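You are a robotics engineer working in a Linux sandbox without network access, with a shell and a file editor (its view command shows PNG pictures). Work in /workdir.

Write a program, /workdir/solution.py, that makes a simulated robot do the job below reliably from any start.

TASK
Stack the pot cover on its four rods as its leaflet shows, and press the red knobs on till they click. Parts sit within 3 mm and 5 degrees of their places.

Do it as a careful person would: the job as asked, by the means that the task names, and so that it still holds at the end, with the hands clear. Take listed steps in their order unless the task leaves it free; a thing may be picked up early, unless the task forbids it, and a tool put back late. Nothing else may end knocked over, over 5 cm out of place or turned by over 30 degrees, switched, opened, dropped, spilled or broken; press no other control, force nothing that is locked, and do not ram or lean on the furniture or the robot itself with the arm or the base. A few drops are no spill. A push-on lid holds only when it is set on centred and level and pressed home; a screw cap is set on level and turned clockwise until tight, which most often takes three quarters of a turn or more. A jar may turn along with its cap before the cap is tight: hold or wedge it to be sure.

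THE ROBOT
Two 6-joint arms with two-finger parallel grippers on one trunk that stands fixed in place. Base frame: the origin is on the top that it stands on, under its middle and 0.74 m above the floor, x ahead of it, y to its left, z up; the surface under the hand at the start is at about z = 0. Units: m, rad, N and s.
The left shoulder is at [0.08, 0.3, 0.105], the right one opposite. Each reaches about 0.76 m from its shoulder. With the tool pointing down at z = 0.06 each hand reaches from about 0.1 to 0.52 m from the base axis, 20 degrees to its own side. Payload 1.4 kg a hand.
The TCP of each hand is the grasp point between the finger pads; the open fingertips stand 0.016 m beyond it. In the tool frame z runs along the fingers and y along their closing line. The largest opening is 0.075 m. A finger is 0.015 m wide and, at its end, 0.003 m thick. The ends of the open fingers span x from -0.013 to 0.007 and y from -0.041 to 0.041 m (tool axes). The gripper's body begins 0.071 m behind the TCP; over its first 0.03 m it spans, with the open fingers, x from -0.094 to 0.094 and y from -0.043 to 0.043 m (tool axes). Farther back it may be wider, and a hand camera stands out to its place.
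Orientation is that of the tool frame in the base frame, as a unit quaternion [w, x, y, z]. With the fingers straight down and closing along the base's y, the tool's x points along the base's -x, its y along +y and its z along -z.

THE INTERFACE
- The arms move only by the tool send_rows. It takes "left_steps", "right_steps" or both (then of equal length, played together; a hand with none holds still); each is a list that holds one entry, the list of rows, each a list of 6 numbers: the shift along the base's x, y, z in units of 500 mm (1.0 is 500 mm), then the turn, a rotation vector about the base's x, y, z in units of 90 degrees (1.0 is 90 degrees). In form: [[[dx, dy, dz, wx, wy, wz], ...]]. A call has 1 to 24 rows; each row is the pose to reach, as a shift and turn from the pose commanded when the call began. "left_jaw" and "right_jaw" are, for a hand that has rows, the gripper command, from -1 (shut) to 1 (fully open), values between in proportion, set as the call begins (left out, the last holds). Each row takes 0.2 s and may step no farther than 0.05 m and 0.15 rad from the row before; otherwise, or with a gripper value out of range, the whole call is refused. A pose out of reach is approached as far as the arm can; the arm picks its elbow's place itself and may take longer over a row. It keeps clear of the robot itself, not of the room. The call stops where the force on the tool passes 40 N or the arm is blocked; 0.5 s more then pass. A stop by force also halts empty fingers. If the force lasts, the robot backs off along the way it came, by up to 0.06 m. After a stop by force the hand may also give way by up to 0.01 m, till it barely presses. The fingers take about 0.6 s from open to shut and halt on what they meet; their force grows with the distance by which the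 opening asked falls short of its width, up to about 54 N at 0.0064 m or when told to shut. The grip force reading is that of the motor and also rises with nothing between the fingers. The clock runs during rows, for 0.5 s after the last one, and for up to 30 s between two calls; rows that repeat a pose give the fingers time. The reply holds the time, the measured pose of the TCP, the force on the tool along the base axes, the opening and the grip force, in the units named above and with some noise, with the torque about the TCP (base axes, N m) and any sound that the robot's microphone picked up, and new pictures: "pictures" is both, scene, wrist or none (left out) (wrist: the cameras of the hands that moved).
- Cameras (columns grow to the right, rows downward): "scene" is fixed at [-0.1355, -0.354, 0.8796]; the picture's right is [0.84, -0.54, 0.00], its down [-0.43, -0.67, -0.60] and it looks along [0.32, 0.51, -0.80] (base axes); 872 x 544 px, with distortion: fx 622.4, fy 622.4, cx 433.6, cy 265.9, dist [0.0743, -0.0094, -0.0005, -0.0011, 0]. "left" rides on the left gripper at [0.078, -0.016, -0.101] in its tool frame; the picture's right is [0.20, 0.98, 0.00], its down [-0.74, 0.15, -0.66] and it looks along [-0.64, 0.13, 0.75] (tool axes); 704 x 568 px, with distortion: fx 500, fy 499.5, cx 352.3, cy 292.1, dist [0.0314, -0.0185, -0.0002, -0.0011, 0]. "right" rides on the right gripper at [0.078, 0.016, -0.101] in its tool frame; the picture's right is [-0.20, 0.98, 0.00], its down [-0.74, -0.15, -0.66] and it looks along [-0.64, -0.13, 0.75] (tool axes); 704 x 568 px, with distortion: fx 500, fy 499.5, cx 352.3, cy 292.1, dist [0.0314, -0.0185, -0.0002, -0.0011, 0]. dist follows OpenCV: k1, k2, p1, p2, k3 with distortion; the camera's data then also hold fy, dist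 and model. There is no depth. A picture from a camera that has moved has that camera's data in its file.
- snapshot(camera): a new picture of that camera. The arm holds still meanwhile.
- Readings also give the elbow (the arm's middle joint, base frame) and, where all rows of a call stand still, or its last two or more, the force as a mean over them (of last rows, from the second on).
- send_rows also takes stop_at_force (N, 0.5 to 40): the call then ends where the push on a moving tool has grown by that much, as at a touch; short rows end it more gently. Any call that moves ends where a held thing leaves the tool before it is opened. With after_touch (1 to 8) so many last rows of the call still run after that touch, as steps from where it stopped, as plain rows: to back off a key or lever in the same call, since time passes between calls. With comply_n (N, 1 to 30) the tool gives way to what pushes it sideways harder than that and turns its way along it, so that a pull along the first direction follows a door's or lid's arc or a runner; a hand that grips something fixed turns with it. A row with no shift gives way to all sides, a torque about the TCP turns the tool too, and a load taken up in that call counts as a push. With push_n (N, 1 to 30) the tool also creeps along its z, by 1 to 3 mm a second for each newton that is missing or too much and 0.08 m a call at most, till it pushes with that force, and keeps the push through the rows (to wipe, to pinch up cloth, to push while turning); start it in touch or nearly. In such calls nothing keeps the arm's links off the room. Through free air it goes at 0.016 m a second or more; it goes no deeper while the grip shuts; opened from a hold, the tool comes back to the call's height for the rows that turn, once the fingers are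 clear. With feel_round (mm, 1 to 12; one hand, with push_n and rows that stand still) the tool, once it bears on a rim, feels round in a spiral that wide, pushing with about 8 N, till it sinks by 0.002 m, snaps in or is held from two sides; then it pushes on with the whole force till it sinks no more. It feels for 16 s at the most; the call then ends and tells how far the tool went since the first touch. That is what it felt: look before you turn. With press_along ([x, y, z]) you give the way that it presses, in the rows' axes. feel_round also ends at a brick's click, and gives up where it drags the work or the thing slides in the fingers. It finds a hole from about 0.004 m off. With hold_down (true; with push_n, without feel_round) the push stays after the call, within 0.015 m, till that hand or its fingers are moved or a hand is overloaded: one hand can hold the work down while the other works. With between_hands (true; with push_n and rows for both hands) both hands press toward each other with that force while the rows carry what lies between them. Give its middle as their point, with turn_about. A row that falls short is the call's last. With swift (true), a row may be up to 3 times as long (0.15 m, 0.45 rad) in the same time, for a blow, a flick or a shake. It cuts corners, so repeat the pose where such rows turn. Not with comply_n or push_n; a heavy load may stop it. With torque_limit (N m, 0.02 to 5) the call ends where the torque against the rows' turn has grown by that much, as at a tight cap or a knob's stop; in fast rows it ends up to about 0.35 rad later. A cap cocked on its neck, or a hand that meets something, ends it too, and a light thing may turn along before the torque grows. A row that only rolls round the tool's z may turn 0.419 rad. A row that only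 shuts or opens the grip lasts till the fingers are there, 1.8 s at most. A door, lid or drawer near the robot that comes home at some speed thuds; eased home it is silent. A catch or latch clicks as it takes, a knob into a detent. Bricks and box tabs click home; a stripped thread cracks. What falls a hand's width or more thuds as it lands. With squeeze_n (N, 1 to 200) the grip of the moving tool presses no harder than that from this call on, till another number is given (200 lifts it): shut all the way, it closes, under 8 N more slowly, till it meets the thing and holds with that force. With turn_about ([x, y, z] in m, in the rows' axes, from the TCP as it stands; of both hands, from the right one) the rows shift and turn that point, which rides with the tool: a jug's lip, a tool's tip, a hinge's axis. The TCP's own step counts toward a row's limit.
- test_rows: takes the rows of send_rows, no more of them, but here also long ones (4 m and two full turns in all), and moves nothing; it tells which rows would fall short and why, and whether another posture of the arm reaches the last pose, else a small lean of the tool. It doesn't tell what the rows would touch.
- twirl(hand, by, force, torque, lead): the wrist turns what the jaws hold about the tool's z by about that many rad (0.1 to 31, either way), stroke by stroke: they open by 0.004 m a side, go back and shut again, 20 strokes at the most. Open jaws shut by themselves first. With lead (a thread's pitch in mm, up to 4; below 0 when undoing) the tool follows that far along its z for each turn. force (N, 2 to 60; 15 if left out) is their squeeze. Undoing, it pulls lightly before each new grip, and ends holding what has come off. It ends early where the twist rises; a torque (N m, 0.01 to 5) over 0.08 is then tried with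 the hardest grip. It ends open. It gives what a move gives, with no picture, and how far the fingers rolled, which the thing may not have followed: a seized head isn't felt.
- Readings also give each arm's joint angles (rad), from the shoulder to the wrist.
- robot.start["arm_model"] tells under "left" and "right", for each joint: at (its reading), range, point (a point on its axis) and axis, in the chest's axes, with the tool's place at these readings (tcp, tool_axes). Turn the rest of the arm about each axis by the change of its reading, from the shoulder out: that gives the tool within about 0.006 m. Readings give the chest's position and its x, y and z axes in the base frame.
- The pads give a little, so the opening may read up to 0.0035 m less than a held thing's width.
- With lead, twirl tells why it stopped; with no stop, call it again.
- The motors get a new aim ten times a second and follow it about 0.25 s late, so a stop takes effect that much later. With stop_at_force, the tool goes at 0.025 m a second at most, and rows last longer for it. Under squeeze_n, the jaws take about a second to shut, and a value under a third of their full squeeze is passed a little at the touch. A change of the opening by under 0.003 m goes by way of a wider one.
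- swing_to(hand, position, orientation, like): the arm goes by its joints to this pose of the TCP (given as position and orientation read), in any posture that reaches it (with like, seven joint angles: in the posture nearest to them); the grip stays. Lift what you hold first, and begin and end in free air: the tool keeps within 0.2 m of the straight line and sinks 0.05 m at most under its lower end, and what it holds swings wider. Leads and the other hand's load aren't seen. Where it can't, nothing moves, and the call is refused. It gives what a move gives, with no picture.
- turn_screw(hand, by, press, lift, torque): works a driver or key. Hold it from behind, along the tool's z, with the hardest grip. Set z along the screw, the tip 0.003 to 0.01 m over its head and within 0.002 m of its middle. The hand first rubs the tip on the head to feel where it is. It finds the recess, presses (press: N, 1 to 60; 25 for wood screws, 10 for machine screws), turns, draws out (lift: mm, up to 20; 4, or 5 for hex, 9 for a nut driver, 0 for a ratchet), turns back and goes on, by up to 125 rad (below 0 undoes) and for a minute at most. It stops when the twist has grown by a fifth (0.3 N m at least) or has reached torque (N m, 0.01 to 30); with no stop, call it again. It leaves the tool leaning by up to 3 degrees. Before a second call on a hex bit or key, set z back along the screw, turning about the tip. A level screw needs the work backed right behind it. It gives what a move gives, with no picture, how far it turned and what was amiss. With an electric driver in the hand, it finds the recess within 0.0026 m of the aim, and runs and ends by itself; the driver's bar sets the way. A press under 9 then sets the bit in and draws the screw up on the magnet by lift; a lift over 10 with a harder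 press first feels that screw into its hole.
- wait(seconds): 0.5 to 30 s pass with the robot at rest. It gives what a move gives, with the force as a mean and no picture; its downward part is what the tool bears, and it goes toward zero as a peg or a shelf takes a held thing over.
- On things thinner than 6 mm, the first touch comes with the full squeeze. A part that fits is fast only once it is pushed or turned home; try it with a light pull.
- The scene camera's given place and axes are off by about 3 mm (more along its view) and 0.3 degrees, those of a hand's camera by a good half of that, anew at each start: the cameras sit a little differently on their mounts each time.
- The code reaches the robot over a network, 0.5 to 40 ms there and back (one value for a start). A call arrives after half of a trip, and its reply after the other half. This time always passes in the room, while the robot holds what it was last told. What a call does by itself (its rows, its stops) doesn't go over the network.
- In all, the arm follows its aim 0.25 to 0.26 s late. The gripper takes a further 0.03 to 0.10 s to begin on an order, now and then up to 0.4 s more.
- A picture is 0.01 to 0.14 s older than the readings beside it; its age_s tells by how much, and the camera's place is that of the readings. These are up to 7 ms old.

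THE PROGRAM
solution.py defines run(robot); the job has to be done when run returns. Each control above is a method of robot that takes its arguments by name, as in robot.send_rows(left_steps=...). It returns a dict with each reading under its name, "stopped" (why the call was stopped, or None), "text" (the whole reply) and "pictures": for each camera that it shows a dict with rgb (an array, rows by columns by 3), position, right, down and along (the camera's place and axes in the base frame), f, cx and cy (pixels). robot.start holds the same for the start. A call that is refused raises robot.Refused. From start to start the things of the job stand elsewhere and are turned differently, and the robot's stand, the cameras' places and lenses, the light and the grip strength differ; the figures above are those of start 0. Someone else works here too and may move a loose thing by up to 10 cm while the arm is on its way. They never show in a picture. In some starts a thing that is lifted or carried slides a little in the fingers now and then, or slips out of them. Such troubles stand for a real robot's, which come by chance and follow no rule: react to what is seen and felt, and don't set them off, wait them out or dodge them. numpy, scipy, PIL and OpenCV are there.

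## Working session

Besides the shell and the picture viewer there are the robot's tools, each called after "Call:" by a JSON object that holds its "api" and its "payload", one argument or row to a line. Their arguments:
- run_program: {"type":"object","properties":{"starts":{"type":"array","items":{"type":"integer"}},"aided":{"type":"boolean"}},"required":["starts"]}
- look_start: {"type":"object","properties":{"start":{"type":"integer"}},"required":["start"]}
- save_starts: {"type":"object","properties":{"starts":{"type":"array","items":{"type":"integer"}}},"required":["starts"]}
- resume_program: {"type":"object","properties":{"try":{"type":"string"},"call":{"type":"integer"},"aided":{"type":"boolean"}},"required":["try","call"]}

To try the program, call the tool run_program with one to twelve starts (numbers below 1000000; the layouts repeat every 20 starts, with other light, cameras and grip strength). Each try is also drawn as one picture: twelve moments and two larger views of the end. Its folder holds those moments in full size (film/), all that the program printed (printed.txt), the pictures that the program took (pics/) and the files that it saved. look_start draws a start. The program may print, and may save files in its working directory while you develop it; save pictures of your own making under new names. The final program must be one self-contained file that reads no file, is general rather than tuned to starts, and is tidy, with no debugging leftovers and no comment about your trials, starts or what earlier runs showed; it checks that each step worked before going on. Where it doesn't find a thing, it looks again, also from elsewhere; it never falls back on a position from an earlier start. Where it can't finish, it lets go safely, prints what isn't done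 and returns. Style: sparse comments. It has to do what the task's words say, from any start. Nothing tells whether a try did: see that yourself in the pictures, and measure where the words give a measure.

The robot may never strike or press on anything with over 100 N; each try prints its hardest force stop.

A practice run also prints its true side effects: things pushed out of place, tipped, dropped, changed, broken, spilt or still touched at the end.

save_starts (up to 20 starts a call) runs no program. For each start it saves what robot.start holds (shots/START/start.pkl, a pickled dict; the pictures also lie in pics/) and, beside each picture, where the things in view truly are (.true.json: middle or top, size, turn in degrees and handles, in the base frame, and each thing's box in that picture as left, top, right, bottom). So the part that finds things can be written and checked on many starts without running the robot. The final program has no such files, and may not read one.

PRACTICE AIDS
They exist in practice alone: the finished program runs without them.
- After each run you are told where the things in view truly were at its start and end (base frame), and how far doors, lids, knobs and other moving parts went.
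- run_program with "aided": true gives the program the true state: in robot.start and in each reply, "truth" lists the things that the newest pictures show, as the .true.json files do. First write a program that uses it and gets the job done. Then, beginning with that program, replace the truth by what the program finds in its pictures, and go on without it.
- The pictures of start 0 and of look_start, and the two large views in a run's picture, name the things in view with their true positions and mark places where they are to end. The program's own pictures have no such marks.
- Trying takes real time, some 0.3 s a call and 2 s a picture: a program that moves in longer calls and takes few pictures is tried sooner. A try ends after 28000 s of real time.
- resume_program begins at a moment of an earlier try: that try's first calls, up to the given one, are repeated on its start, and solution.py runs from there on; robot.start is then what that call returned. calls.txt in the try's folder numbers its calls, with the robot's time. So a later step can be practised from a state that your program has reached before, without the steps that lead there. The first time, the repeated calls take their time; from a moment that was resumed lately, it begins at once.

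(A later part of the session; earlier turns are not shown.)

```bash
cd /workdir && cat src/45_parts.py src/50_world.py
```

```text
# ---------------------------------------------------------------- slats and knobs

KNOB_RADIUS = 0.013
KNOB_HALF = 0.0135
KNOB_PROFILE = ((0.013, 0.0), (0.013, 0.014), (0.011, 0.021), (0.0063, 0.0255), (0.0001, 0.027))
KNOB_HOLE = 0.004


def knob_surface(count):
    return np.vstack([ring([0, 0, z - KNOB_HALF], r, count)[:, :3] for r, z in KNOB_PROFILE])


KNOB_SURFACE = knob_surface(64)


def knob_outline(eye):
    along = unit(-eye)
    across = unit(np.cross(along, [0.36, 0.48, 0.8]))
    flat = (KNOB_SURFACE - eye) @ np.c_[across, np.cross(along, across), along]
    flat = flat[:, :2] / flat[:, 2:]
    hull = cv2.convexHull((1000 * flat).astype(np.float32), returnPoints=False)[:, 0]
    hull = np.r_[hull, hull[0]]
    length = np.r_[0, np.cumsum(np.linalg.norm(np.diff(flat[hull], axis=0), axis=1))]
    length /= length[-1]
    before, here, after = (np.array([np.interp((np.arange(56) / 56 + d) % 1, length, column)
                                     for column in KNOB_SURFACE[hull].T]).T for d in (-0.01, 0, 0.01))
    edges = [np.c_[here, unit(after - before), np.full(len(here), RED_STEP)]]
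    if unit(eye + KNOB_HALF * Z)[2] < -0.15:
        edges.append(ring(-KNOB_HALF * Z, KNOB_HOLE, 12))
    return np.vstack(edges)


SLAT_HOLES = np.array([[x * ROD_SPAN, 0, z * SLAT_HALF[2]] for x, z in CORNERS])
SLAT_EDGES = np.array([np.roll([X, a * Y, b * Z], axis, 1) for axis in range(3) for a, b in CORNERS])


def bar_outline(eye):
    """The visible edges of a slat, with points spaced evenly as seen from the eye."""
    along, a, b = np.moveaxis(SLAT_EDGES, 1, 0)
    corner = (a + b) * SLAT_HALF
    sight_a, sight_b = (np.sum((eye - corner) * face, 1) for face in (a, b))
    inner = (sight_a > 0) & (sight_b > 0)
    on_a = np.where(inner, sight_a < sight_b, (sight_a > 0) != (sight_a + sight_b > 0))[:, None]
    middle = corner - CHAMFER * (on_a * b + (1 - on_a) * a)
    foot, half = along @ eye, along @ SLAT_HALF - CHAMFER
    distance = np.linalg.norm(middle + foot[:, None] * along - eye, axis=1)
    low, high = np.arctan2(-half - foot, distance), np.arctan2(half - foot, distance)
    span = (high - low) * ((sight_a > 0) | (sight_b > 0)) * np.where(along[:, 0], 1, 2)
    counts = np.ceil(120 * span / max(span.sum(), 1e-6)).astype(int)
    k = np.repeat(np.arange(len(counts)), counts)
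    share = (np.cumsum(counts)[k] - np.arange(len(k)) - 0.5) / counts[k]
    offset = foot[k] + distance[k] * np.tan(low[k] + share * (high - low)[k])
    return np.c_[middle[k] + offset[:, None] * along[k], along[k], np.full(len(k), STEP)]


def slat_outline(eye):
    holes = [ring(hole, HOLE_RADIUS, 14 if np.linalg.norm(eye - hole) > 0.11 else 28) for hole in SLAT_HOLES
             if unit(eye - hole)[2] * np.sign(hole[2]) > 0.15]
    return np.vstack([bar_outline(eye)] + holes)


def balance(view, world):
    """Takes out of the view's colours the cast that the grey board shows."""
    grid = np.array(list(itertools.product(np.linspace(-0.95, 0.95, 20), np.linspace(-0.97, 0.97, 45))))
    points = carry(world.floor, np.c_[BOARD_MIDDLE + grid * BOARD_HALF, np.full(len(grid), BOARD_TOP)])
    points = points[view.shows(points, world.screens(), 0.008)]
    if len(points) > 20:
        grey = np.median(sample(view.image, view.project(points)), 0) + 1
        gain = np.clip(BOARD_TINT * grey[1] / grey, 0.82, 1.2)
        unclipped = np.clip((254 - view.image) / 15, 0, 1)
        view.colours = np.minimum(view.image * (1 + (gain - 1) * unclipped), 255).astype(np.float32)


def likeness(rgb, kind):
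    """From 0 to 1, how well colours match a kind of part."""
    r, g, b = rgb[..., 0], rgb[..., 1], rgb[..., 2]
    if kind == 'red':
        margin = np.minimum((r - g) / (r + 12) - 0.33, (r + b - 2 * g) / (r + 12) - 0.2)
    elif kind == 'yellow':
        margin = np.minimum((2 * g - b - r) / (r + 12) - 0.11, (r - g) / (r + 12) + 0.08)
    elif kind == 'blue':
        margin = (b - r) / (b + 12) - 0.22
    else:
        most = np.maximum(np.maximum(r, g), b)
        margin = np.minimum(0.18 - (most - np.minimum(np.minimum(r, g), b)) / (most + 12), (most - 70) / 200)
    return np.clip(0.5 + margin / 0.14, 0, 1)


@functools.cache
def part_skin(is_knob):
    return knob_surface(12) if is_knob else skin([Box(np.eye(4), SLAT_HALF).corners()], 0.011)


class Part:
    def __init__(self, kind, pose, match=0.0, sharpness=0.0):
        self.kind, self.pose = kind, pose
        self.match, self.sharpness = match, sharpness
        self.is_knob = kind == 'red'
        self.name = 'knob' if self.is_knob else kind + ' slat'
        self.half = np.array([KNOB_RADIUS, KNOB_RADIUS, KNOB_HALF]) if self.is_knob else SLAT_HALF
        self.outline = knob_outline if self.is_knob else slat_outline
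        self.failures = []
        self.certain = True

    @property
    def skin(self):
        return part_skin(self.is_knob)

    def box(self):
        return Box(self.pose, self.half)

    def tilt(self):
        return np.arccos(np.clip(self.pose[2, 2] if self.is_knob else abs(self.pose[2, 2]), -1, 1))

    def colour_share(self, view, solids=()):
        """How much of it the view shows, and how much of that has its colour."""
        grid = np.array(list(itertools.product(np.linspace(-1, 1, 3 if self.is_knob else 15), (-1, 0, 1), (-1, 1))))
        points = carry(self.pose, grid * self.half * ([0.45] * 3 if self.is_knob else [0.95, 0.5, 0.5]))
        seen = view.shows(points, solids)
        if not seen.any():
            return 0.0, 0.0
        return seen.mean(), likeness(sample(view.colours, view.project(points[seen])), self.kind).mean()


def face_up(part):
    """The part's frame, for a slat turned so that z is its uppermost face, and whether that has the holes."""
    if part.is_knob:
        return part.pose, True
    frames = part.pose @ about(X, np.arange(4) * np.pi / 2)
    k = frames[:, 2, 2].argmax()
    return frames[k], k % 2 == 0


def levelled(part):
    up = face_up(part)[0][:3, 2]
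    return nudged(part.pose, np.r_[0, 0, 0, unit(np.cross(up, Z)) * angle_between(up, Z)])


def hole_evidence(view, pose, holes, solids):
    """Above 0 where the view shows dark holes at these places on the pose's z faces, below 0 where it shows none."""
    total = 0.0
    eye = carry(inv(pose), [view.eye])[0]
    for hole in holes:
        points = carry(pose, np.vstack([ring(hole, r, 10)[:, :3] for r in (0.0018, 0.009)]))
        breadth = unit(eye - hole)[2] * np.sign(hole[2]) * 2 * HOLE_RADIUS * view.scale(points[0])
        if breadth > 1.5 and view.shows(points[:10], solids).all():
            light = sample(view.image, view.project(points)) + 10
            ratio = (np.median(light[:10], 0) / np.median(light[10:], 0)).min()
            total += min(breadth, 10) * np.clip((0.84 - ratio) / 0.14, -1, 1)
    return total


def rested(world, pose, points):
    points = carry(pose, points)
    return shift((world.ground(points) - points[:, 2]).max() * Z) @ pose


def leanings(world, pose, points):
    """The pose lying level and, where it overhangs the board's edge, leaning from it."""
    poses = [rested(world, pose, points)]
    local = carry(inv(world.floor) @ pose, points)[:, :2] - BOARD_MIDDLE
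    outside = np.abs(local) - BOARD_HALF
    if outside.max(1).min() < 0.004 and outside.mean(0).max() > -0.008:
        k = outside.mean(0).argmax()
        edge = np.cross(Z, world.floor[:3, k] * np.sign(local[0, k]))
        reach = outside[:, k].max()
        angle = np.arcsin(min(BOARD_TOP / max(reach, 1e-3), 0.55))
        poses += [rested(world, nudged(pose, np.r_[0, 0, 0, angle * edge]), points),
                  shift(-BOARD_TOP * Z * (poses[0][2, 3] > 0.02)) @ poses[0]]
    return poses


def unrest(world, poses, points):
    """How far poses are from lying on the ground: sunk into it, or with no support on one side."""
    points = carry(poses, points)
    height = np.minimum.reduce([points[..., 2], world.board().distance(points), world.cover()[0].distance(points)])
    sides = (points[0] - poses[0, :3, 3]) @ ring([0, 0, 0], 1, 8)[:, :3].T > -0.004
    support = np.where(sides, height[..., None], np.inf).min(1).max(1)
    return np.maximum(support, 0) + np.maximum(-height.min(1), 0)


def grounded(view, world, part):
    """Slides the part along the line of sight to where it rests. False if it then does not."""
    ray = part.pose[:3, 3] - view.eye
    blur = 0.002 + np.sqrt(view.doubt(part.pose[:3, 3])[2, 2])
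    steps = np.linspace(-3, 3, 31)
    poses = shift(steps[:, None] * ray * (0.004 + 0.02 * np.linalg.norm(ray))) @ part.pose
    cost = steps ** 2 + (unrest(world, poses, part.skin) / blur) ** 2
    if cost.min() > 12:
        return False
    part.pose = poses[cost.argmin()]
    if face_up(part)[0][2, 2] > np.cos(3.5 * DEG):
        part.pose = levelled(part)
    poses = shift(np.linspace(-0.005, 0.005, 21)[:, None] * Z) @ part.pose
    part.pose = poses[(unrest(world, poses, part.skin) - 0.1 * poses[:, 2, 3]).argmin()]
    return True


def slat_guesses(view, world, kind):
    """Places and headings at which a bar of the kind's colour stands out."""
    plan = Plan(0.004)
    if kind == 'white':
        image, z = np.log(view.image.min(2) + 20), 0.035
    else:
        image, z = likeness(view.colours, kind), 0.024
    flat, inside = plan.flatten(view, cv2.GaussianBlur(image, (0, 0), 1.0), z)
    flat = cv2.GaussianBlur(flat, (0, 0), 0.8)
    inside &= world.open_to_parts(plan.xy)
    yaws, scores = np.arange(0, 180, 6) * DEG, []
    for yaw in yaws:
        u, v = about(Z, yaw)[:2, :2].T
        line = plan.along(flat, np.linspace(-0.018, 0.018, 5)[:, None] * u)
        bar = plan.along(line, [-0.007 * v, 0 * v, 0.007 * v])
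        sides = [plan.along(line, [s * (0.022 if kind == 'white' else 0.03) * v]) for s in (-1, 1)]
        rise = np.minimum(bar - sides[0], bar - sides[1]) + 0.15 * (2 * bar - sides[0] - sides[1])
        ends = plan.along(flat, [0.075 * u, -0.075 * u]) - plan.along(flat, [0.092 * u, -0.092 * u])
        scores.append(plan.along(np.tanh(2 * rise), [-0.055 * u, 0 * u, 0.055 * u]) + 0.4 * np.tanh(2 * ends))
    best = np.max(scores, 0) * inside
    peaks = np.argwhere((best == ndimage.maximum_filter(best, 13)) & (best > 0.25))
    peaks = sorted(map(tuple, peaks), key=lambda p: -best[p])
    guesses = [shift([*plan.xy[p], z]) @ about(Z, yaws[np.argmax([s[p] for s in scores])]) for p in peaks]
    spine = np.linspace(-0.07, 0.07, 9)[:, None] * X
    leaflet = [world.leaflet().corners()]
    return [g for g in guesses if view.shows(carry(g, spine), leaflet).mean() > 0.5][:6 if kind == 'white' else 4]


def sharpness(view, fit):
    """About the inverse of the fit's error in millimetres."""
    middle = fit.pose[:3, 3]
    return fit.share ** 2 / (1000 / view.scale(middle) + 100 * np.sqrt(np.trace(view.doubt(middle)[:3, :3])))


def fit_slat(view, world, kind, starts, solids):
    """The slat that best explains the edges round the starting poses, or None."""
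    cov = np.diag([0.012, 0.012, 0.002, 0.05, 0.05, 0.08]) ** 2 + view.doubt(starts[0][:3, 3])
    pixels = view.scale(starts[0][:3, 3]) / 1000
    found = []
    for start, yaw in itertools.product(starts, np.array([-4, 0, 4]) * DEG):
        pose = nudged(start, np.r_[0, 0, 0, 0, 0, yaw])
        edges, _ = edges_in_view(view, bar_outline, pose, solids)
        if len(edges) > 25:
            for score, move in view.best_shifts(edges, 16 * pixels, 3):
                spot = view.at_height(view.project(pose[:3, 3]) + move, pose[2, 3])
                moved = shift(spot - pose[:3, 3]) @ pose
                found.append((score + 0.3 * Part(kind, moved).colour_share(view, solids)[1], moved))
    reaches = np.maximum(np.array([4, 3, 2, 1.5, 1, 1]) * pixels, 2)
    fits = [Fit([view], bar_outline, pose, pose, cov, reaches, solids)
            for _, pose in sorted(found, key=lambda f: -f[0])[:5]]
    if not fits or max(fit.match for fit in fits) < 0.3:
        return None
    pose = max(fits, key=lambda fit: fit.match).pose
    rolled = pose @ about(X, np.pi / 2)
    evidence = [hole_evidence(view, p, SLAT_HOLES, solids) for p in (pose, rolled)]
    pose = (pose, rolled)[int(evidence[1] > evidence[0])]
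    fit = Fit([view], slat_outline, pose, pose, cov, reaches[2:], solids)
    colours = [Part(name, fit.pose).colour_share(view, solids)[1] for name in LAYERS[:3]]
    part = Part(LAYERS[np.argmax(np.multiply(colours, [1.5, 1.5, 1]))], fit.pose, fit.match, sharpness(view, fit))
    rests = grounded(view, world, part)
    part.info = (fit.match, fit.share, *evidence, max(colours), rests)  # DBG
    part.certain = max(evidence) > 2 or part.kind != 'white'
    odd = not rests or face_up(part)[0][2, 2] < np.cos(32 * DEG)
    needed = 0.45 + 0.2 * (1 - fit.share) + 0.1 * (max(evidence) < 2) + 0.1 * (not part.certain) + 0.22 * odd
    return part if fit.match > needed and fit.share > 0.5 and max(evidence) > -2 and max(colours) > 0.45 else None


def knob_guesses(view, world):
    """Middles of the red blobs that have a knob's size."""
    red = (likeness(view.colours, 'red') > 0.5).astype(np.uint8)
    red = ndimage.binary_fill_holes(cv2.morphologyEx(cv2.medianBlur(red, 3), cv2.MORPH_CLOSE, np.ones((9, 9))))
    depth = cv2.distanceTransform(np.pad(red, 1).astype(np.uint8), cv2.DIST_L2, 5)[1:-1, 1:-1].copy()
    blob, guesses = np.argwhere(red)[:, ::-1], []
    while depth.max() > 3:
        v, u = np.unravel_index(depth.argmax(), depth.shape)
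        radius = depth[v, u]
        cv2.circle(depth, (int(u), int(v)), int(1.3 * radius) + 1, 0, -1)
        spot = view.at_height([u, v], BOARD_TOP + KNOB_HALF)
        expected = KNOB_RADIUS * view.scale(spot)
        if 0.55 < radius / expected < 1.6 and world.open_to_parts(spot[:2]):
            middle = np.array([u, v])
            for _ in range(3):
                middle = blob[np.linalg.norm(blob - middle, axis=1) < 1.2 * expected].mean(0)
            guesses.append(middle)
    return guesses


def fit_knob(view, world, middle, solids):
    """The knob, upright, leaning or lying, that best explains the blob round a pixel."""
    spot = view.at_height(middle, world.ground(view.at_height(middle, BOARD_TOP + KNOB_HALF)) + KNOB_HALF)
    pixels = view.scale(spot) / 1000
    reaches = np.maximum(np.array([4, 3, 2, 1.2, 0.8, 0.8]) * pixels, 2)
    starts = [(np.eye(4), np.eye(3) * 1e-5, 0.06)]
    for heading in about(Z, np.arange(0, 360, 30) * DEG):
        swing = heading[:3, :3] @ np.diag([0.002, 0.1, 0.3]) ** 2 @ heading[:3, :3].T
        starts.append((heading @ about(Y, 97 * DEG), swing, 0))
        if pixels > 1.5:
            starts.append((heading @ about(Y, 40 * DEG), swing, -0.05))
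    ray, fits = view.rays(middle), []
    for rotation, swing, bias in starts:
        cov = view.doubt(spot) + block_diag(0.003 ** 2 * np.eye(3) + 0.015 ** 2 * np.outer(ray, ray), swing)
        fit = Fit([view], knob_outline, shift(spot) @ rotation, shift(spot) @ rotation, cov, reaches, solids)
        fits.append((fit.match + bias + 0.015 * hole_evidence(view, fit.pose, [-KNOB_HALF * Z], solids), fit))
    fit = max(fits, key=lambda f: f[0])[1]
    part = Part('red', fit.pose, fit.match, sharpness(view, fit))
    rests = grounded(view, world, part)
    colour = part.colour_share(view, solids)[1]
    part.info = (fit.match, fit.share, fits[0][1].match, colour, rests)  # DBG
    return part if fit.match > (0.45 if rests else 0.7) and fit.share > 0.5 and colour > 0.6 else None


def refit(view, part, starts, cov, solids):
    """The best fit of a part that is expected near the first of the poses, or else near another."""
    pixels = view.scale(starts[0][:3, 3]) / 1000
    reaches = np.maximum(np.array([4, 3, 2, 1.5, 1, 0.7, 0.7]) * pixels, 2)
    fits = [Fit([view], part.outline, starts[0], starts[0], cov, reaches[3:], solids)]
    fits += [Fit([view], part.outline, pose, pose, cov, reaches, solids) for pose in starts]
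    enough = max(0.8 * fits[0].count, 12)
    return max(fits, key=lambda fit: fit.match * min(fit.count / enough, 1) - 3 * apart(fit.pose, starts[0]))


def fit_held(view, part, tool, in_hand, usual_match):
    """Fits a part between the pads. Where that is worse than usual, it tries poses that a slide could give."""
    def merit(fit):
        d = gap(prior, fit.pose)
        return fit.match * min(fit.count / enough, 1) - 0.002 * d @ inv(slide) @ d

    axes, prior = np.kron(np.eye(2), tool[:3, :3]), tool @ in_hand
    spread = np.array([0.005, 0.001, 0.004, 0.004, 0.06 if part.is_knob else 0.1, 0.004])
    slide, loose = (axes @ np.diag(spread * [k, 1, k, 1, k, 1]) ** 2 @ axes.T for k in (1, 5))
    fit = Fit([view], part.outline, prior, prior, slide, (6, 4, 3, 3))
    if fit.match > usual_match - 0.03:
        return fit
    random, enough = np.random.default_rng(0), max(0.8 * fit.count, 12)
    for k in range(250):
        if k >= 100 and fit.match > 0.68:
            break
        if k < 24 or k % 5 < 1 + 2 * (fit.match < 0.68):
            around, scatter, reaches = prior, (1 + k % 3) * slide, (24, 16, 11, 8, 6, 4, 3, 3)
        else:
            around, reaches = fit.pose, (11, 8, 6, 4, 3, 3)[k % 3:]
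            scatter = inv(fit.information / (30, 300)[k % 2] + 2 * inv(slide))
        start = nudged(around, np.linalg.cholesky(scatter) @ random.normal(size=6))
        fit = max(fit, Fit([view], part.outline, start, prior, loose, reaches), key=merit)
    return fit


def find_parts(view, world, kinds=LAYERS):
    solids = world.screens(world.loose)
    found = [fit_knob(view, world, guess, solids) for guess in knob_guesses(view, world)]
    found += [fit_slat(view, world, part.kind, [part.pose], solids) for part in world.loose
              if not part.is_knob and part.colour_share(view, solids)[0] > 0.5]
    for kind in sorted(set(kinds) - {'red'}):
        for guess in slat_guesses(view, world, kind):
            middle = view.project(guess[:3, 3] - (0.012 if kind == 'white' else 0) * Z)
            starts = [shift(view.at_height(middle, pose[2, 3]) - pose[:3, 3]) @ pose
                      for pose in leanings(world, guess, part_skin(False))]
            found.append(fit_slat(view, world, kind, starts, solids))
    parts = []
    for part in sorted(filter(None, found), key=lambda p: -p.match):
        if all(other.box().distance(part.pose[:3, 3]) > 0.004 for other in parts + world.stacked):
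            parts.append(part)
    return parts
# ---------------------------------------------------------------- the robot's shape and the room

def slab(x0, y0, z0, x1, y1, z1):
    """Corners of the solid between a rectangle at z0 and another at z1."""
    return np.array([[(x0, x1)[k][i], (y0, y1)[k][j], (z0, z1)[k]]
                     for i, j, k in itertools.product((0, 1), repeat=3)], float)


# Sections through a finger: z, x from, x to, thickness.
FINGER = ((0.016, -0.004, 0.004, 0.003), (0.005, -0.0125, 0.005, 0.005), (-0.02, -0.032, 0.005, 0.0095),
          (-0.044, -0.060, 0.006, 0.018), (-0.057, -0.094, 0.006, 0.026), (-0.071, -0.094, 0.006, 0.026))


def hand_solids(opening, side):
    """The fingers, the body, the camera's stalk and the camera, in the tool frame."""
    w, y = opening / 2, -0.016 * side
    finger = [slab(a[1:3], (w, w + a[3]), a[0], b[1:3], (w, w + b[3]), b[0]) for a, b in zip(FINGER, FINGER[1:])]
    rest = [Box.spanning([-0.088, -0.044, -0.095], [0.0, 0.044, -0.065]),
            Box.spanning([-0.02, y / 2 - 0.012, -0.125], [0.075, y / 2 + 0.012, -0.106]),
            Box.spanning([0.068, y - 0.016, -0.126], [0.103, y + 0.016, -0.092])]
    return np.array([part * [1, s, 1] for part in finger for s in (1, -1)] + [box.corners() for box in rest])


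def skin(solids, spacing):
    """Points over the faces of the solids."""
    points = []
    for a, b, c, d in np.asarray(solids)[:, FACES].reshape(-1, 4, 3):
        u, v = (np.linspace(0, 1, int(max(np.linalg.norm(e), np.linalg.norm(f)) / spacing) + 2)
                for e, f in ((b - a, c - d), (d - a, c - b)))
        u, v = u[:, None, None], v[None, :, None]
        points.append(((a + u * (b - a)) * (1 - v) + (d + u * (c - d)) * v).reshape(-1, 3))
    return np.unique(np.vstack(points).round(5), axis=0)


def beam(a, b, radius):
    along = unit(b - a)
    across = unit(np.cross(along, Z) + 1e-6 * Y)
    pose = shift((a + b) / 2)
    pose[:3, :3] = np.c_[along, across, np.cross(along, across)]
    return Box(pose, [np.linalg.norm(b - a) / 2 + radius, radius, radius])


def distance_to_segment(points, a, b):
    d = (b - a)[..., None, :]
    offset = points - a[..., None, :]
    t = np.clip(np.sum(offset * d, -1) / np.sum(d * d, -1), 0, 1)
    return np.linalg.norm(offset - t[..., None] * d, axis=-1)


def clearance(points, radii, boxes, cap=0.04):
    """For each set of points, the least distance to the table top and the boxes."""
    points = points.astype(np.float32)
    room = np.minimum((points[..., 2] - radii).min(-1), cap)
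    low, high = points.min(1) - np.max(radii), points.max(1) + np.max(radii)
    for box in boxes:
        corners = box.corners()
        near = np.maximum(corners.min(0) - high, low - corners.max(0)).max(1) < room
        if near.any():
            room[near] = np.minimum(room[near], (box.distance(points[near]) - radii).min(-1))
    return room


class World:
    """What is known of the room: the fixtures, the loose parts and the parts in place."""

    MAST = [Box.spanning([-0.3, -0.055, 0], [0.055, 0.055, 0.12]),
            Box.spanning([-0.3, -0.04, 0], [0.03, 0.04, 1.0])]
    BOUNDS = [Box.spanning([-1, 0.70, 0], [1, 1, 1]), Box.spanning([0.76, -1, 0], [1, 1, 1])]

    def __init__(self):
        self.floor = None
        self.loose = []
        self.stacked = []

    def board(self):
        return Box.spanning([*BOARD_MIDDLE - BOARD_HALF, -0.1], [*BOARD_MIDDLE + BOARD_HALF, BOARD_TOP], self.floor)

    def leaflet(self):
        foot = self.floor @ shift([BOARD_MIDDLE[0] + BOARD_HALF[0] + 0.004, 0, 0]) @ about(Y, 25 * DEG)
        return Box.spanning([0, -0.29, -0.02], [0.1, 0.29, 0.30], foot)

    def cover(self):
        return [Box(self.floor @ box.pose, box.half) for box in [FLOOR_BOX] + ROD_BOXES]

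    def parts(self, without=()):
        return [part.box() for part in self.loose + self.stacked if part not in without]

    def obstacles(self, without=()):
        if self.floor is None:
            return self.MAST + self.BOUNDS
        return self.MAST + self.BOUNDS + [self.board(), self.leaflet()] + self.cover() + self.parts(without)

    def screens(self, without=()):
        return [box.corners() for box in self.cover() + self.parts(without) + self.MAST[:1] + [self.leaflet()]]

    def ground(self, points):
        local = (points[..., :2] - self.floor[:2, 3]) @ self.floor[:2, :2]
        return np.maximum(BOARD_TOP * (np.abs(local - BOARD_MIDDLE) < BOARD_HALF).all(-1),
                          FLOOR_TOP * (np.abs(local) < FLOOR_HALF).all(-1))

    def open_to_parts(self, xy):
        """False behind the leaflet's foot, where its drawings would pass for parts."""
        local = (xy - self.floor[:2, 3]) @ self.floor[:2, :2]
        behind = (local[..., 0] > BOARD_MIDDLE[0] + BOARD_HALF[0] + 0.015)
        return ~behind & (xy[..., 0] > -0.05) & (np.abs(xy[..., 1]) < 0.8)

    def free_seats(self, kind):
        """Where parts of a kind are still to go. The floor's grooves run along its y."""
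        layer = LAYERS.index(kind)
        bottom = FLOOR_TOP + 2 * layer * SLAT_HALF[2]
        if kind == 'red':
            poses = [shift([*corner * ROD_SPAN, bottom + KNOB_HALF]) for corner in CORNERS]
        else:
            poses = [about(Z, (layer + 1) * np.pi / 2) @ shift([0, side * ROD_SPAN, bottom + SLAT_HALF[2]])
                     for side in (-1, 1)]
        return [Part(kind, pose) for pose in self.floor @ np.array(poses)
                if all(apart(pose, part.pose) > 0.01 for part in self.stacked)]
```

```bash
cd /workdir && cat src/60_arm.py src/70_plan.py
```

```text
# ---------------------------------------------------------------- an arm

OPEN = 0.075
LINK_RADII = (0.042, 0.040, 0.050, 0.036, 0.040, 0.032, 0.036)


class Trouble(Exception):
    """A step did not go as it should."""


class Arm:
    def __init__(self, robot, name, world):
        self.robot, self.name, self.world = robot, name, world
        self.side = 1 if name == 'left' else -1
        self.chain = Chain(robot.start['arm_model'][name], np.array(robot.start['chest position']))
        self.calibration = Calibration(self.chain)
        self.other = None
        self.held = self.in_hand = self.hold_match = None
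        self.lost = None
        self.clicked = False
        self.way_out = []
        self.skins = {}
        self.read(robot.start)
        self.command = self.reading
        self.calibration.note_mount(inv(self.reading) @ given_pose(robot.start['pictures'][name]))
        self.rest = np.array([self.side * 0.8, -0.35, 1.75, 1.45, 0, 0])

    def read(self, reply):
        self.time = reply['time_s']
        self.reading = self.chain.pose(self.chain.angles(reply[self.name + '_joint angles']))
        self.reading[:3, 3] = reply[self.name + '_position']
        self.q = self.chain.solve(self.reading)[0]
        self.opening = reply[self.name + '_gripper_width']
        self.force = np.array(reply.get(self.name + '_mean force', reply[self.name + '_force']))  # DBG

    @property
    def pose(self):
        return self.calibration.tool(self.q)

    def bones(self, q):
        """Ends of the links, from the foot to the hand, and of the wrist's motor."""
        joints = self.chain.joints(q)
        frame = about(Z, q[..., 0]) @ about(Y, q[..., 1:4].sum(-1) - np.pi)
        shoulder, elbow, knuckle, wrist = np.moveaxis(joints, -2, 0)
        crook = elbow + 0.05 * np.cross(unit(knuckle - elbow), frame[..., :3, 1])
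        palm = wrist - 0.055 * (frame @ about(X, q[..., 4]))[..., :3, 2]
        foot = np.broadcast_to(self.chain.base * [1, 1, 0], shoulder.shape)
        return [(foot, shoulder), (shoulder, elbow), (elbow, crook), (crook, knuckle), (knuckle, wrist),
                (wrist, palm), (wrist, wrist + 0.07 * frame[..., :3, 0])]

    def links(self, q):
        return [beam(a, b, r) for (a, b), r in zip(self.bones(q), LINK_RADII)]

    def at_rest(self):
        hand = Box.spanning([-0.1, -0.07, -0.13], [0.11, 0.07, 0.02], self.chain.pose(self.rest))
        return self.links(self.rest) + [hand]

    def solids(self):
        return [box.corners() for box in self.links(self.q)] + list(
            carry(self.pose, hand_solids(self.opening, self.side)))

    def room(self, q, opening, load=None, without=(), cap=0.04):
        """Clearance of the arm and its load at each of the joint readings, the other arm at rest."""
        key = round(opening, 3)
        if key not in self.skins:
            self.skins[key] = skin(hand_solids(key, self.side), 0.013)
        local = self.skins[key]
        margins = np.clip(0.1 * (FINGER[0][0] - local[:, 2]), 0, 0.005)
        if load is not None:
            local, margins = np.vstack([local, load]), np.r_[margins, np.zeros(len(load))]
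        hand = carry(self.calibration.tool(q), local)
        bones = self.bones(q)
        counts = (6, 2, 7, 2, 2, 2)
        balls = np.concatenate([np.linspace(a, b, n + 1, axis=1)[:, 1:] for (a, b), n in zip(bones[1:], counts)], 1)
        boxes = self.world.obstacles(without) + self.other.at_rest()
        own = [distance_to_segment(hand[:, ::4], *bone).min(1) - 0.055 for bone in bones[:2]]
        return np.minimum.reduce([clearance(hand, margins, boxes, cap),
                                  clearance(balls, np.repeat(LINK_RADII[1:], counts) + 0.01, boxes, cap)] + own)

    def load(self):
        return None if self.held is None else carry(self.in_hand, self.held.skin)

    def rows(self, poses):
        return [(gap(self.command, np.array(poses)) / ([0.5] * 3 + [np.pi / 2] * 3)).tolist()]

    def send(self, poses, opening=None, **options):
        """Plays the poses, given as the motors read them."""
        if opening is not None:
            options[self.name + '_jaw'] = float(np.clip(2 * opening / OPEN - 1, -1, 1))
        try:
            reply = self.robot.send_rows(**{self.name + '_steps': self.rows(poses)}, **options)
        except self.robot.Refused as refusal:
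            raise Trouble(f'a move was refused: {refusal}') from refusal
        self.read(reply)
        self.other.read(reply)
        self.clicked |= any(word in str(reply.get('heard')) for word in ('snap', 'click'))
        self.command = self.reading if reply['stopped'] else poses[-1]
        if self.held is not None and self.opening < 0.02:
            name, self.held, self.lost = self.held.name, None, self.pose[:3, 3]
            raise Trouble(f'the {name} has left the fingers')
        return reply

    def follow(self, poses, opening=None):
        """Plays poses through free air and checks that the arm got there."""
        aim = poses[-1]
        for within in (0.005, 0.008):
            for chunk in np.array_split(poses, -(-len(poses) // 24)):
                reply = self.send(chunk, opening)
                if reply['stopped']:
                    self.way_out = self.way_out or [shift(0.03 * Z) @ self.pose]
                    raise Trouble(f'the {self.name} arm was stopped: {reply["stopped"]}')
            miss = gap(aim, self.reading)
            if np.linalg.norm(miss[:3]) < within and np.linalg.norm(miss[3:]) < 7 * within:
                self.command = nudged(self.command, 0.15 * miss)
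                return
            trace('  short', mm(miss))  # DBG
            self.command = self.reading
            poses = self.straight(aim)
        raise Trouble(f'the {self.name} arm fell short')

    def spaced(self, corners, step=0.042):
        """Joint readings along a path, one for each row."""
        fine = np.vstack([np.linspace(a, b, 25) for a, b in zip(corners, corners[1:])])
        poses = self.chain.pose(fine)
        d = gap(poses[:-1], poses[1:])
        length = np.r_[0, np.cumsum(np.maximum(np.linalg.norm(d[:, :3], axis=1),
                                               np.linalg.norm(d[:, 3:], axis=1) / 3))]
        marks = np.linspace(0, length[-1], int(length[-1] / step) + 2)[1:]
        return np.array([np.interp(marks, length, column) for column in fine.T]).T

    def route(self, goal, opening=None):
        """The shortest path found that keeps clear, or the clearest one."""
        start = np.clip(self.chain.solve(self.command)[0], *self.chain.limits)
        width, load = max(self.opening, opening or 0), self.load()
        ends = self.room(np.array([start, goal]), width, load)
        random = np.random.default_rng(0)
        paths = [[start, goal]]
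        for k in range(120):
            spread = np.array([0.3, 0.25, 0.25, 0.3, 0.3, 0.5]) * random.uniform(0.1, 1.2)
            lift = np.array([0, -0.35, -0.15, -0.1, 0, 0]) * random.uniform(0.1, 1.5)
            vias = [start + f * (goal - start) + lift + spread * random.normal(size=6)
                    for f in ((0.5,), (0.15, 0.85), (0.0, 1.0))[k % 3]]
            paths.append([start, *np.clip(vias, self.chain.limits[0] + 0.1, self.chain.limits[1] - 0.1), goal])
        best = (-np.inf, None)
        for path in sorted(paths, key=lambda p: np.linalg.norm(np.diff(p, axis=0), axis=1).sum()):
            q = self.spaced(path, 0.02)
            poses = self.chain.pose(q)
            solved, slack = self.chain.solve(poses)
            if np.abs(solved - q).max() > 1e-3 or (slack[2:] < 0).any():
                continue
            gone = np.arange(1, len(q) + 1)
            need = np.minimum(0.025, np.minimum(ends[0] + 0.003 * gone, ends[1] + 0.003 * gone[::-1]) - 0.005)
            spare = (self.room(q, width, load) - need).min()
            if spare > best[0]:
                best = (spare, path)
            if spare >= 0:
                break
        if best[0] < -0.015:
            raise Trouble(f'no clear way for the {self.name} arm')
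        return best[1]

    def travel(self, goal, opening=None):
        self.other.park()
        self.follow(self.chain.pose(self.spaced(self.route(goal, opening))), opening)

    def go(self, true, opening=None):
        self.travel(self.calibration.solve(true)[0], opening)

    def park(self):
        if np.abs(self.rest - self.q).max() > 0.05:
            self.follow(self.chain.pose(self.spaced(self.route(self.rest))))

    def straight(self, *aims, step=0.02):
        poses = []
        for start, aim in zip((self.command,) + aims, aims):
            d = gap(start, aim)
            count = int(max(np.linalg.norm(d[:3]), np.linalg.norm(d[3:]) / 3) / step) + 1
            poses += [nudged(start, d * k / count) for k in range(1, count + 1)]
        return np.array(poses)

    def aim(self, true):
        return self.chain.pose(self.calibration.solve(true)[0])

    def glide(self, *way, step=0.02):
        self.follow(self.straight(*map(self.aim, way), step=step))

    def settle(self, true, within):
        """Leads the command on until friction lets the tool reach the pose."""
        for _ in range(4):
            miss = gap(self.reading, self.aim(true))
            trace('  settle', mm(miss))  # DBG
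            if np.linalg.norm(miss[:2]) < within and np.abs(miss[2:] * [0.3, 0.04, 0.04, 0.07]).max() < within:
                return
            self.send(self.straight(nudged(self.command, miss)))

    def ease(self, way, force, tries=3):
        """Moves slowly along poses. False if a push of that force halts the tool short of the last."""
        for _ in range(tries):
            before = self.reading
            aims = [nudged(self.command, gap(self.reading, self.aim(true))) for true in way]
            reply = self.send(self.straight(*aims, step=0.01), stop_at_force=force)
            trace('  ease', mm(gap(self.pose, way[-1])), self.force)  # DBG
            if apart(self.pose, way[-1]) < (0.002 if reply['stopped'] else 0.004):
                return True
            if apart(before, self.reading) < 0.002:
                break
        return False

    def grip(self, opening):
        self.send([self.command], opening)

    def hold(self, part, in_hand):
        self.held, self.in_hand, self.hold_match = part, in_hand, np.inf

    def release(self, opening):
        self.held = None
        self.grip(opening)

    def withdraw(self):
        """Leaves a tight place by the way that led there."""
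        way = [pose for pose in self.way_out if pose[2, 3] > self.pose[2, 3] + 0.003]
        if way:
            self.glide(*way, step=0.014)
        self.way_out = []

    def recover(self):
        for _ in range(3):
            try:
                if self.held is not None:
                    self.send([self.command])
                self.withdraw()
                return
            except Trouble as trouble:
                print(f'Trouble: {trouble}.')
        self.way_out = []

    def in_the_way(self, camera):
        """The solids of the robot and its load that a camera on this hand, at this pose, may have before it."""
        tool = camera @ inv(self.calibration.mount())
        boxes = self.links(self.q)[:2] + ([Box(tool @ self.in_hand, self.held.half)] if self.held else [])
        return (self.other.solids() + list(carry(tool, hand_solids(self.opening, self.side)[:-2]))
                + [box.corners() for box in boxes])

    def picture(self):
        picture = self.send([self.command], pictures='wrist')['pictures'][self.name]
        given = given_pose(picture)
        self.calibration.note_mount(inv(self.reading) @ given)
        pose, cov = self.calibration.expect(given)
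        return View(picture, pose, cov, self.in_the_way(pose))

    def look(self):
        """A view from the hand. It checks the hold and, where it shows the floor, improves the calibration."""
        view = self.picture()
        pose = view.pose  # DBG
        if self.held is not None:
            view.robot.pop()
            self.check_hold(view)
            view.robot = self.in_the_way(view.pose)
        seen = locate_camera(view, self.world.floor, view.cov, [box.corners() for box in self.world.parts()])
        if seen is not None:
            before = self.calibration.mount()
            self.calibration.learn(view.given, *seen)
            if self.held is not None:
                self.in_hand = self.calibration.mount() @ inv(before) @ self.in_hand
            view.robot, view.cov = self.in_the_way(view.pose), self.calibration.expect(view.given)[1]
        balance(view, self.world)
        trace('  look', len(Rec.now.views), self.name, seen is not None, round(getattr(view, 'match', 0), 2), mm(gap(pose, view.pose)))  # DBG
        keep_view(view, self.world, self.name, self)  # DBG
        return view

    def check_hold(self, view):
        """Measures how the part lies in the fingers."""
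        tool = view.pose @ inv(self.calibration.mount())
        fit = fit_held(view, self.held, tool, self.in_hand, self.hold_match)
        trace('  in hand', fit.match, fit.share, mm(gap(self.in_hand, inv(tool) @ fit.pose)))  # DBG
        if fit.match > 0.45:
            self.in_hand, self.hold_match = inv(tool) @ fit.pose, max(fit.match, 0.68)

    def viewpoints(self, target, distances, bearing=(0, -0.27, 1)):
        """Joint readings from which the camera sees the target past the fingers, and its poses."""
        bearing = unit(bearing)
        aside = about(unit(np.cross(bearing, Z)), angle_between(bearing, Z))
        ways = [(slant, azimuth) for slant in range(0, 49, 12) for azimuth in range(0, 360, 30 if slant else 360)]
        rays = np.array([about(Z, a * DEG) @ about(Y, s * DEG) @ about(Z, -a * DEG) @ DOWN for s, a in ways])
        frames = (rays[:, None] @ about(Z, np.arange(0, 360, 15) * DEG)).reshape(-1, 4, 4)
        cameras = np.concatenate([shift(target) @ frames @ shift(-d * Z) @ aside for d in distances])
        q, slack = self.calibration.solve(cameras @ inv(self.calibration.mount()), 0)
        usable = (slack > 0.12) & (np.abs(q[:, 4]) < 0.9)
        return q[usable], cameras[usable]

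    def effort(self, q, start=None):
        return np.abs((q - (self.q if start is None else start)) * [1.3, 1, 1, 1, 1, 0.8]).max(-1)

    def first_clear(self, q, cost, need=0.03):
        order = np.argsort(cost)
        for batch in np.array_split(order, len(order) // 30 + 1):
            if len(batch):
                clear = batch[self.room(q[batch], OPEN, self.load()) >= need]
                if len(clear):
                    return clear[0]
        return None
# ---------------------------------------------------------------- choosing grips

APPROACH = 0.045
HOVER = 0.005
STAND_OFF = 0.018
OPENINGS = (0.054, 0.039)
RELEASE = 0.040


class Grips:
    """The ways to hold a kind of part: tool poses in the part's frame, and their costs."""

    def __init__(self, is_knob):
        if is_knob:
            leans = np.arange(-120, 121, 10) * DEG
            self.lean, rise = np.array(list(itertools.product(leans, (0, 0.003, 0.0115)))).T
            pinch, pad = -0.004 * Z, np.array([-0.002, 0, 0.0095]) + rise[:, None] * Z
            self.cost = 1.5 * np.minimum((self.lean - 10 * DEG) ** 2, 1) + (rise / 0.005) ** 2
            self.seats = (np.abs(self.lean - 10 * DEG) < 45 * DEG) & (rise < 0.005)
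            self.spins = about(Z, np.arange(0, 360, 15) * DEG)
        else:
            leans = np.array([-20, -10, 0, 8, 14, 19, 24, 31, 40]) * DEG
            offsets = (0, -0.015, 0.015, -0.04, 0.04)
            self.lean, offset, rise = np.array(list(itertools.product(leans, offsets, (0, 0.009)))).T
            pinch, pad = np.c_[offset, 0 * offset, rise], np.array([-0.004, 0, 0.005])
            self.cost = 2 * (self.lean - 19 * DEG) ** 2 + 40 * np.abs(offset) + 35 * rise
            self.seats = np.abs(offset) < 0.02
            self.spins = about(Z, [0, np.pi])
        self.poses = shift(pinch) @ about(Y, -self.lean) @ DOWN @ shift(-pad)


GRIPS = {is_knob: Grips(is_knob) for is_knob in (False, True)}


@dataclasses.dataclass
class Move:
    """Take the part with the tool at a pose, where it lies in the hand so, and bring it to the goal."""
    cost: float
    arm: Arm
    part: Part
    in_hand: np.ndarray
    tool: np.ndarray = None
    opening: float = None
    goal: np.ndarray = None
    seat: Part = None


def raised(tool, height):
    """The tool moved up in the plane of its fingers."""
    y = tool[..., :3, 1]
    return shift(height * unit(Z - y * y[..., 2:])) @ tool


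def way_up(tool):
    return [raised(tool, height) for height in (0, 0.012, 0.028, APPROACH)]


def way_off_rods(goal, half_height, tilt):
    """Poses of a part from its seat to the stand-off over the rods. It may tilt as it leaves their tips."""
    tips = ROD_TOP + half_height - goal[..., 2:3, 3]
    foot = shift(-half_height * Z)
    low = [shift(share * np.maximum(tips - 0.02, 0) * Z) @ goal for share in (0, 0.3, 1)]
    return low + [shift((tips + height) * Z) @ goal @ foot @ about(X, share * tilt) @ inv(foot)
                  for height, share in ((HOVER, 0.65), (STAND_OFF, 1))]


def reach_cost(arm, stages, passes=1, spare=1):
    """Cost of the postures at the first and last tool poses; infinite out of reach."""
    cost = 0
    for tools in (stages[0], stages[-1]):
        q, slack = arm.calibration.solve(tools, passes)
        usable = (slack > 0.01 + 0.04 * spare) & (tools[..., 2, 2] < -0.35)
        cost = cost + np.where(usable, 2.5 * np.maximum(0.25 - slack, 0) + 0.3 * q[..., 4] ** 2
                               + 0.3 * np.maximum(q[..., 1] - 0.3, 0), np.inf)
    return cost


def access_cost(arm, stages, opening, without=(), spare=1):
    """As reach_cost, but also infinite where the arm would touch something at one of the stages."""
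    cost = reach_cost(arm, stages, spare=spare)
    for k, tools in enumerate(stages):
        live = np.isfinite(cost)
        if live.any():
            q, slack = arm.calibration.solve(tools[live])
            room = arm.room(q, opening, without=without, cap=0.013)
            tight = 25 * (0.013 - room) if k else 150 * np.maximum(0.004 - room, 0)
            cost[live] += np.where((room > 0.004 * spare - 0.003) & (slack > 0.02 * spare), tight, np.inf)
    return cost


def pick_options(arm, part):
    """For each grip, the best move that takes the part by it, with no goal yet."""
    grips = GRIPS[part.is_knob]
    frame, holes_up = face_up(part)
    if part.is_knob:
        frames = frame @ about(Z, np.arctan2(frame[2, 1], frame[2, 0])) @ grips.spins
        extra = 3 * np.abs(frames[:, 2, 1])
    else:
        roll = np.arctan2(frame[2, 1], frame[2, 2])
        rolls = np.array([0, -0.5, -1]) * roll if abs(roll) > 0.1 else np.array([0, -0.2, 0.2])
        frames = ((frame @ about(X, rolls))[:, None] @ grips.spins).reshape(-1, 4, 4)
        extra = 4 * np.abs(rolls).repeat(2)
    tools = frames[:, None] @ grips.poses
    cost = np.array([access_cost(arm, way_up(tools), opening, [part]) + extra[:, None] + 0.4 * k
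                     for k, opening in enumerate(OPENINGS)])
    for name, tool in part.failures:
        if name == arm.name:
            cost += 3 * np.exp(-np.sum(gap(tool, tools)[..., 3:] ** 2, -1) / 0.3)
    in_hand = inv(grips.poses) @ about(X, 0 if holes_up else np.pi / 2)
    wide, which = np.divmod(cost.reshape(-1, len(in_hand)).argmin(0), len(frames))
    return [Move(cost[w, f, g], arm, part, in_hand[g], tools[f, g], OPENINGS[w])
            for g, (w, f) in enumerate(zip(wide, which))]


def threading_cost(arm, seat, goals, grips, spare=1):
    """The least cost of bringing a part down on the rods by these grips, and its tilt at their tips."""
    tilts = np.array([0] if seat.is_knob else [0, -0.08, 0.08, -0.16, 0.16])
    cost = np.array([access_cost(arm, [pose @ grips for pose in way_off_rods(goals, seat.half[2], tilt)],
                                 RELEASE, spare=spare) + 3 * abs(tilt) for tilt in tilts])
    return cost.min(0), tilts[cost.argmin(0)]


def seat_options(arm, seats):
    """For each grip: the least cost of bringing a part to a seat, with the goal and the seat."""
    grips = GRIPS[seats[0].is_knob]
    goals = np.concatenate([seat.pose @ grips.spins for seat in seats])
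    cost = np.full((len(goals), len(grips.poses)), np.inf)
    cost[:, grips.seats] = threading_cost(arm, seats[0], goals[:, None], grips.poses[grips.seats])[0]
    if not seats[0].is_knob:
        hole = carry(inv(grips.poses @ arm.calibration.mount()), [[-ROD_SPAN, 0, SLAT_HALF[2]]])[:, 0]
        cost += 0.5 * (hole[:, 1] < -0.55 * hole[:, 2])  # The camera should see the near hole.
    best = cost.argmin(0)
    return 1.5 * (cost.min(0) + grips.cost), goals[best], [seats[k // len(grips.spins)] for k in best]


def free_spots(world, part, spare):
    """Level poses for the part that have room round them."""
    xy = np.array(list(itertools.product(np.arange(0.13, 0.5, 0.03), np.arange(-0.54, 0.55, 0.03))))
    spots = shift(np.c_[xy, world.ground(xy) + part.half[2]])
    spots = (spots[:, None] @ about(Z, np.arange(0, 180, 180 if part.is_knob else 15) * DEG)).reshape(-1, 4, 4)
    axis = np.linspace(-1, 1, 9)[:, None] * (part.half[0] - part.half[1]) * X
    rim = Box(np.eye(4), [0.02 + spare] * 3 if part.is_knob else [0.045, 0.014 + spare, 0]).corners()
    level = np.ptp(world.ground(carry(spots, rim)), axis=1) == 0
    level &= world.ground(carry(spots, 1.4 * axis)).max(1) < spots[:, 2, 3] - 0.01
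    boxes = world.MAST + [world.leaflet()] + world.cover() + world.parts([part])
    room = np.min([box.distance(carry(spots, axis)).min(1) for box in boxes], 0)
    return spots[level & (room > 0.04 + spare)]


def resting_ways(part, upright):
    """Poses, from a spot, in which the hand may let go of the part, and their costs.

    A slat on its side is rolled past its tipping point. A lying knob is stood up as far as the
    hand can tilt, or else laid with its dome toward the robot, from where it can be stood up.
    """
    if upright:
        angles, cost = np.zeros(1), np.zeros(1)
    elif part.is_knob:
        angles = np.array([0, -10, 10, -20, 20, -30, 30]) * DEG
        cost = 8 * angles ** 2
    else:
        angles, cost = np.array([28, 34, 146, 152, -28, -34, -146, -152]) * DEG, np.tile([0, 0.6, 0.6, 0], 2)
    spins = about(Z, np.arange(0, 360, 30 if part.is_knob else 180) * DEG)
    ways = (spins[:, None] @ about(Y if part.is_knob else X, angles)).reshape(-1, 4, 4)
    cost = np.tile(cost, len(spins))
    if part.is_knob and not upright:
        lying = about(Z, [-0.5, 0, 0.5])[:, None] @ about(Y, -np.pi / 2) @ about(Z, [0, np.pi])
        ways, cost = np.r_[ways, lying.reshape(-1, 4, 4)], np.r_[cost, np.full(6, 6)]
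    lift = -carry(ways, part.skin)[..., 2].min(1) - part.half[2]
    return shift(lift[:, None] * Z) @ ways, cost


def relay(world, holds, seatings, upright):
    """The best of the holds, with a goal on the table from which the part can be taken to a seat."""
    part = holds[0].part
    grips = GRIPS[part.is_knob]
    spots = free_spots(world, part, 0.0 if upright else 0.015)
    spots = spots[apart(spots, part.pose) > (0.04 if upright else -1)]
    onward = []
    for arm, (cost, _, _) in seatings.items():
        for g in np.argsort(cost)[:3]:
            if np.isfinite(cost[g]):
                tools = spots[:, None] @ grips.spins @ grips.poses[g]
                onward.append((arm, tools, reach_cost(arm, way_up(tools), 0).min(1) + cost[g]))
    detour = 12 + 10 * apart(spots, world.floor) * (1 if seatings else -0.3)
    value = np.minimum.reduce([detour] + [cost for _, _, cost in onward])
    best = None
    for hold in holds:
        arm, grip = hold.arm, inv(hold.in_hand)
        ways, way_cost = resting_ways(part, upright)
        hand = carry(ways @ grip, hand_solids(0.03, arm.side).reshape(-1, 3))
        above_table = hand[..., 2].min(1) > -part.half[2]
        goals = spots[:, None] @ ways[above_table]
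        if not goals.size:
            continue
        fixed = hold.cost + way_cost[above_table] + (value + apart(spots, part.pose))[:, None]
        bound = fixed + reach_cost(arm, way_up(goals @ grip), 0)
        order = np.argsort(bound, axis=None)[:min(np.isfinite(bound).sum(), 1500)]
        for batch in np.array_split(order, len(order) // 60 + 1):
            index = np.unravel_index(batch, bound.shape)
            if not len(batch) or (best and bound[index][0] > best.cost - 0.3):
                break
            total = fixed[index] + access_cost(arm, way_up(goals[index] @ grip), 0.033, [part])
            for k in np.argsort(total)[:4]:
                if total[k] < (best.cost if best else np.inf):
                    s = index[0][k]
                    if not any(np.isfinite(access_cost(a, way_up(t[s]), OPENINGS[0], [part])).any()
                               for a, t, _ in onward):
                        total[k] += detour[s] - value[s]
                    if not best or total[k] < best.cost:
                        best = dataclasses.replace(hold, cost=total[k], goal=goals[index][k])
    return best


def plan_relay(world, picks, seatings):
    """As relay, from each arm's options to pick a part: the best grip for each lean."""
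    part = picks[0][0].part
    grips = GRIPS[part.is_knob]
    upright = part.tilt() < 0.6
    holds = []
    for options in picks:
        cost = np.array([move.cost for move in options]) + 0.6 * grips.cost
        chosen = [g for lean in np.unique(grips.lean)
                  for g in np.argsort(np.where(grips.lean == lean, cost, np.inf))[:2]]
        chosen = sorted({g for g in chosen if np.isfinite(cost[g])}, key=lambda g: cost[g])
        holds += [dataclasses.replace(options[g], cost=cost[g]) for g in chosen[:8 if upright else 30]]
    return relay(world, sorted(holds, key=lambda move: move.cost), seatings, upright) if holds else None


def plan_move(world, arms, parts, seats, busy=None):
    """The best next move for one of the parts: to a seat if possible, else to a better place."""
    seatings = {arm: seat_options(arm, seats) for arm in arms}
    if not any(np.isfinite(cost).any() for cost, _, _ in seatings.values()):
        return None
    picks = {part: [pick_options(arm, part) for arm in arms] for part in parts}
    for move in (move for part in parts for options in picks[part] for move in options):
        move.cost += 0.7 * (move.arm is not busy) - move.part.match
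    moves = [dataclasses.replace(move, cost=move.cost + cost, goal=goal, seat=seat)
             for part in parts if part.tilt() < 0.6 for arm, options in zip(arms, picks[part])
             for move, cost, goal, seat in zip(options, *seatings[arm]) if np.isfinite(move.cost + cost)]
    if moves:
        return min(moves, key=lambda move: move.cost)
    relays = (plan_relay(world, picks[part], seatings)
              for part in sorted(parts, key=lambda p: len(p.failures) - p.match))
    return next(filter(None, relays), None)


def plan_clearing(world, arms, wanted):
    """A move that takes away a loose part which lies close to one of the wanted parts or seats."""
    def distance(part):
        return min(other.box().distance(carry(part.pose, part.skin)).min() for other in wanted if other is not part)

    relays = (plan_relay(world, [pick_options(arm, part) for arm in arms], {})
              for part in sorted(world.loose, key=distance) if distance(part) < 0.03)
    return next(filter(None, relays), None)
```

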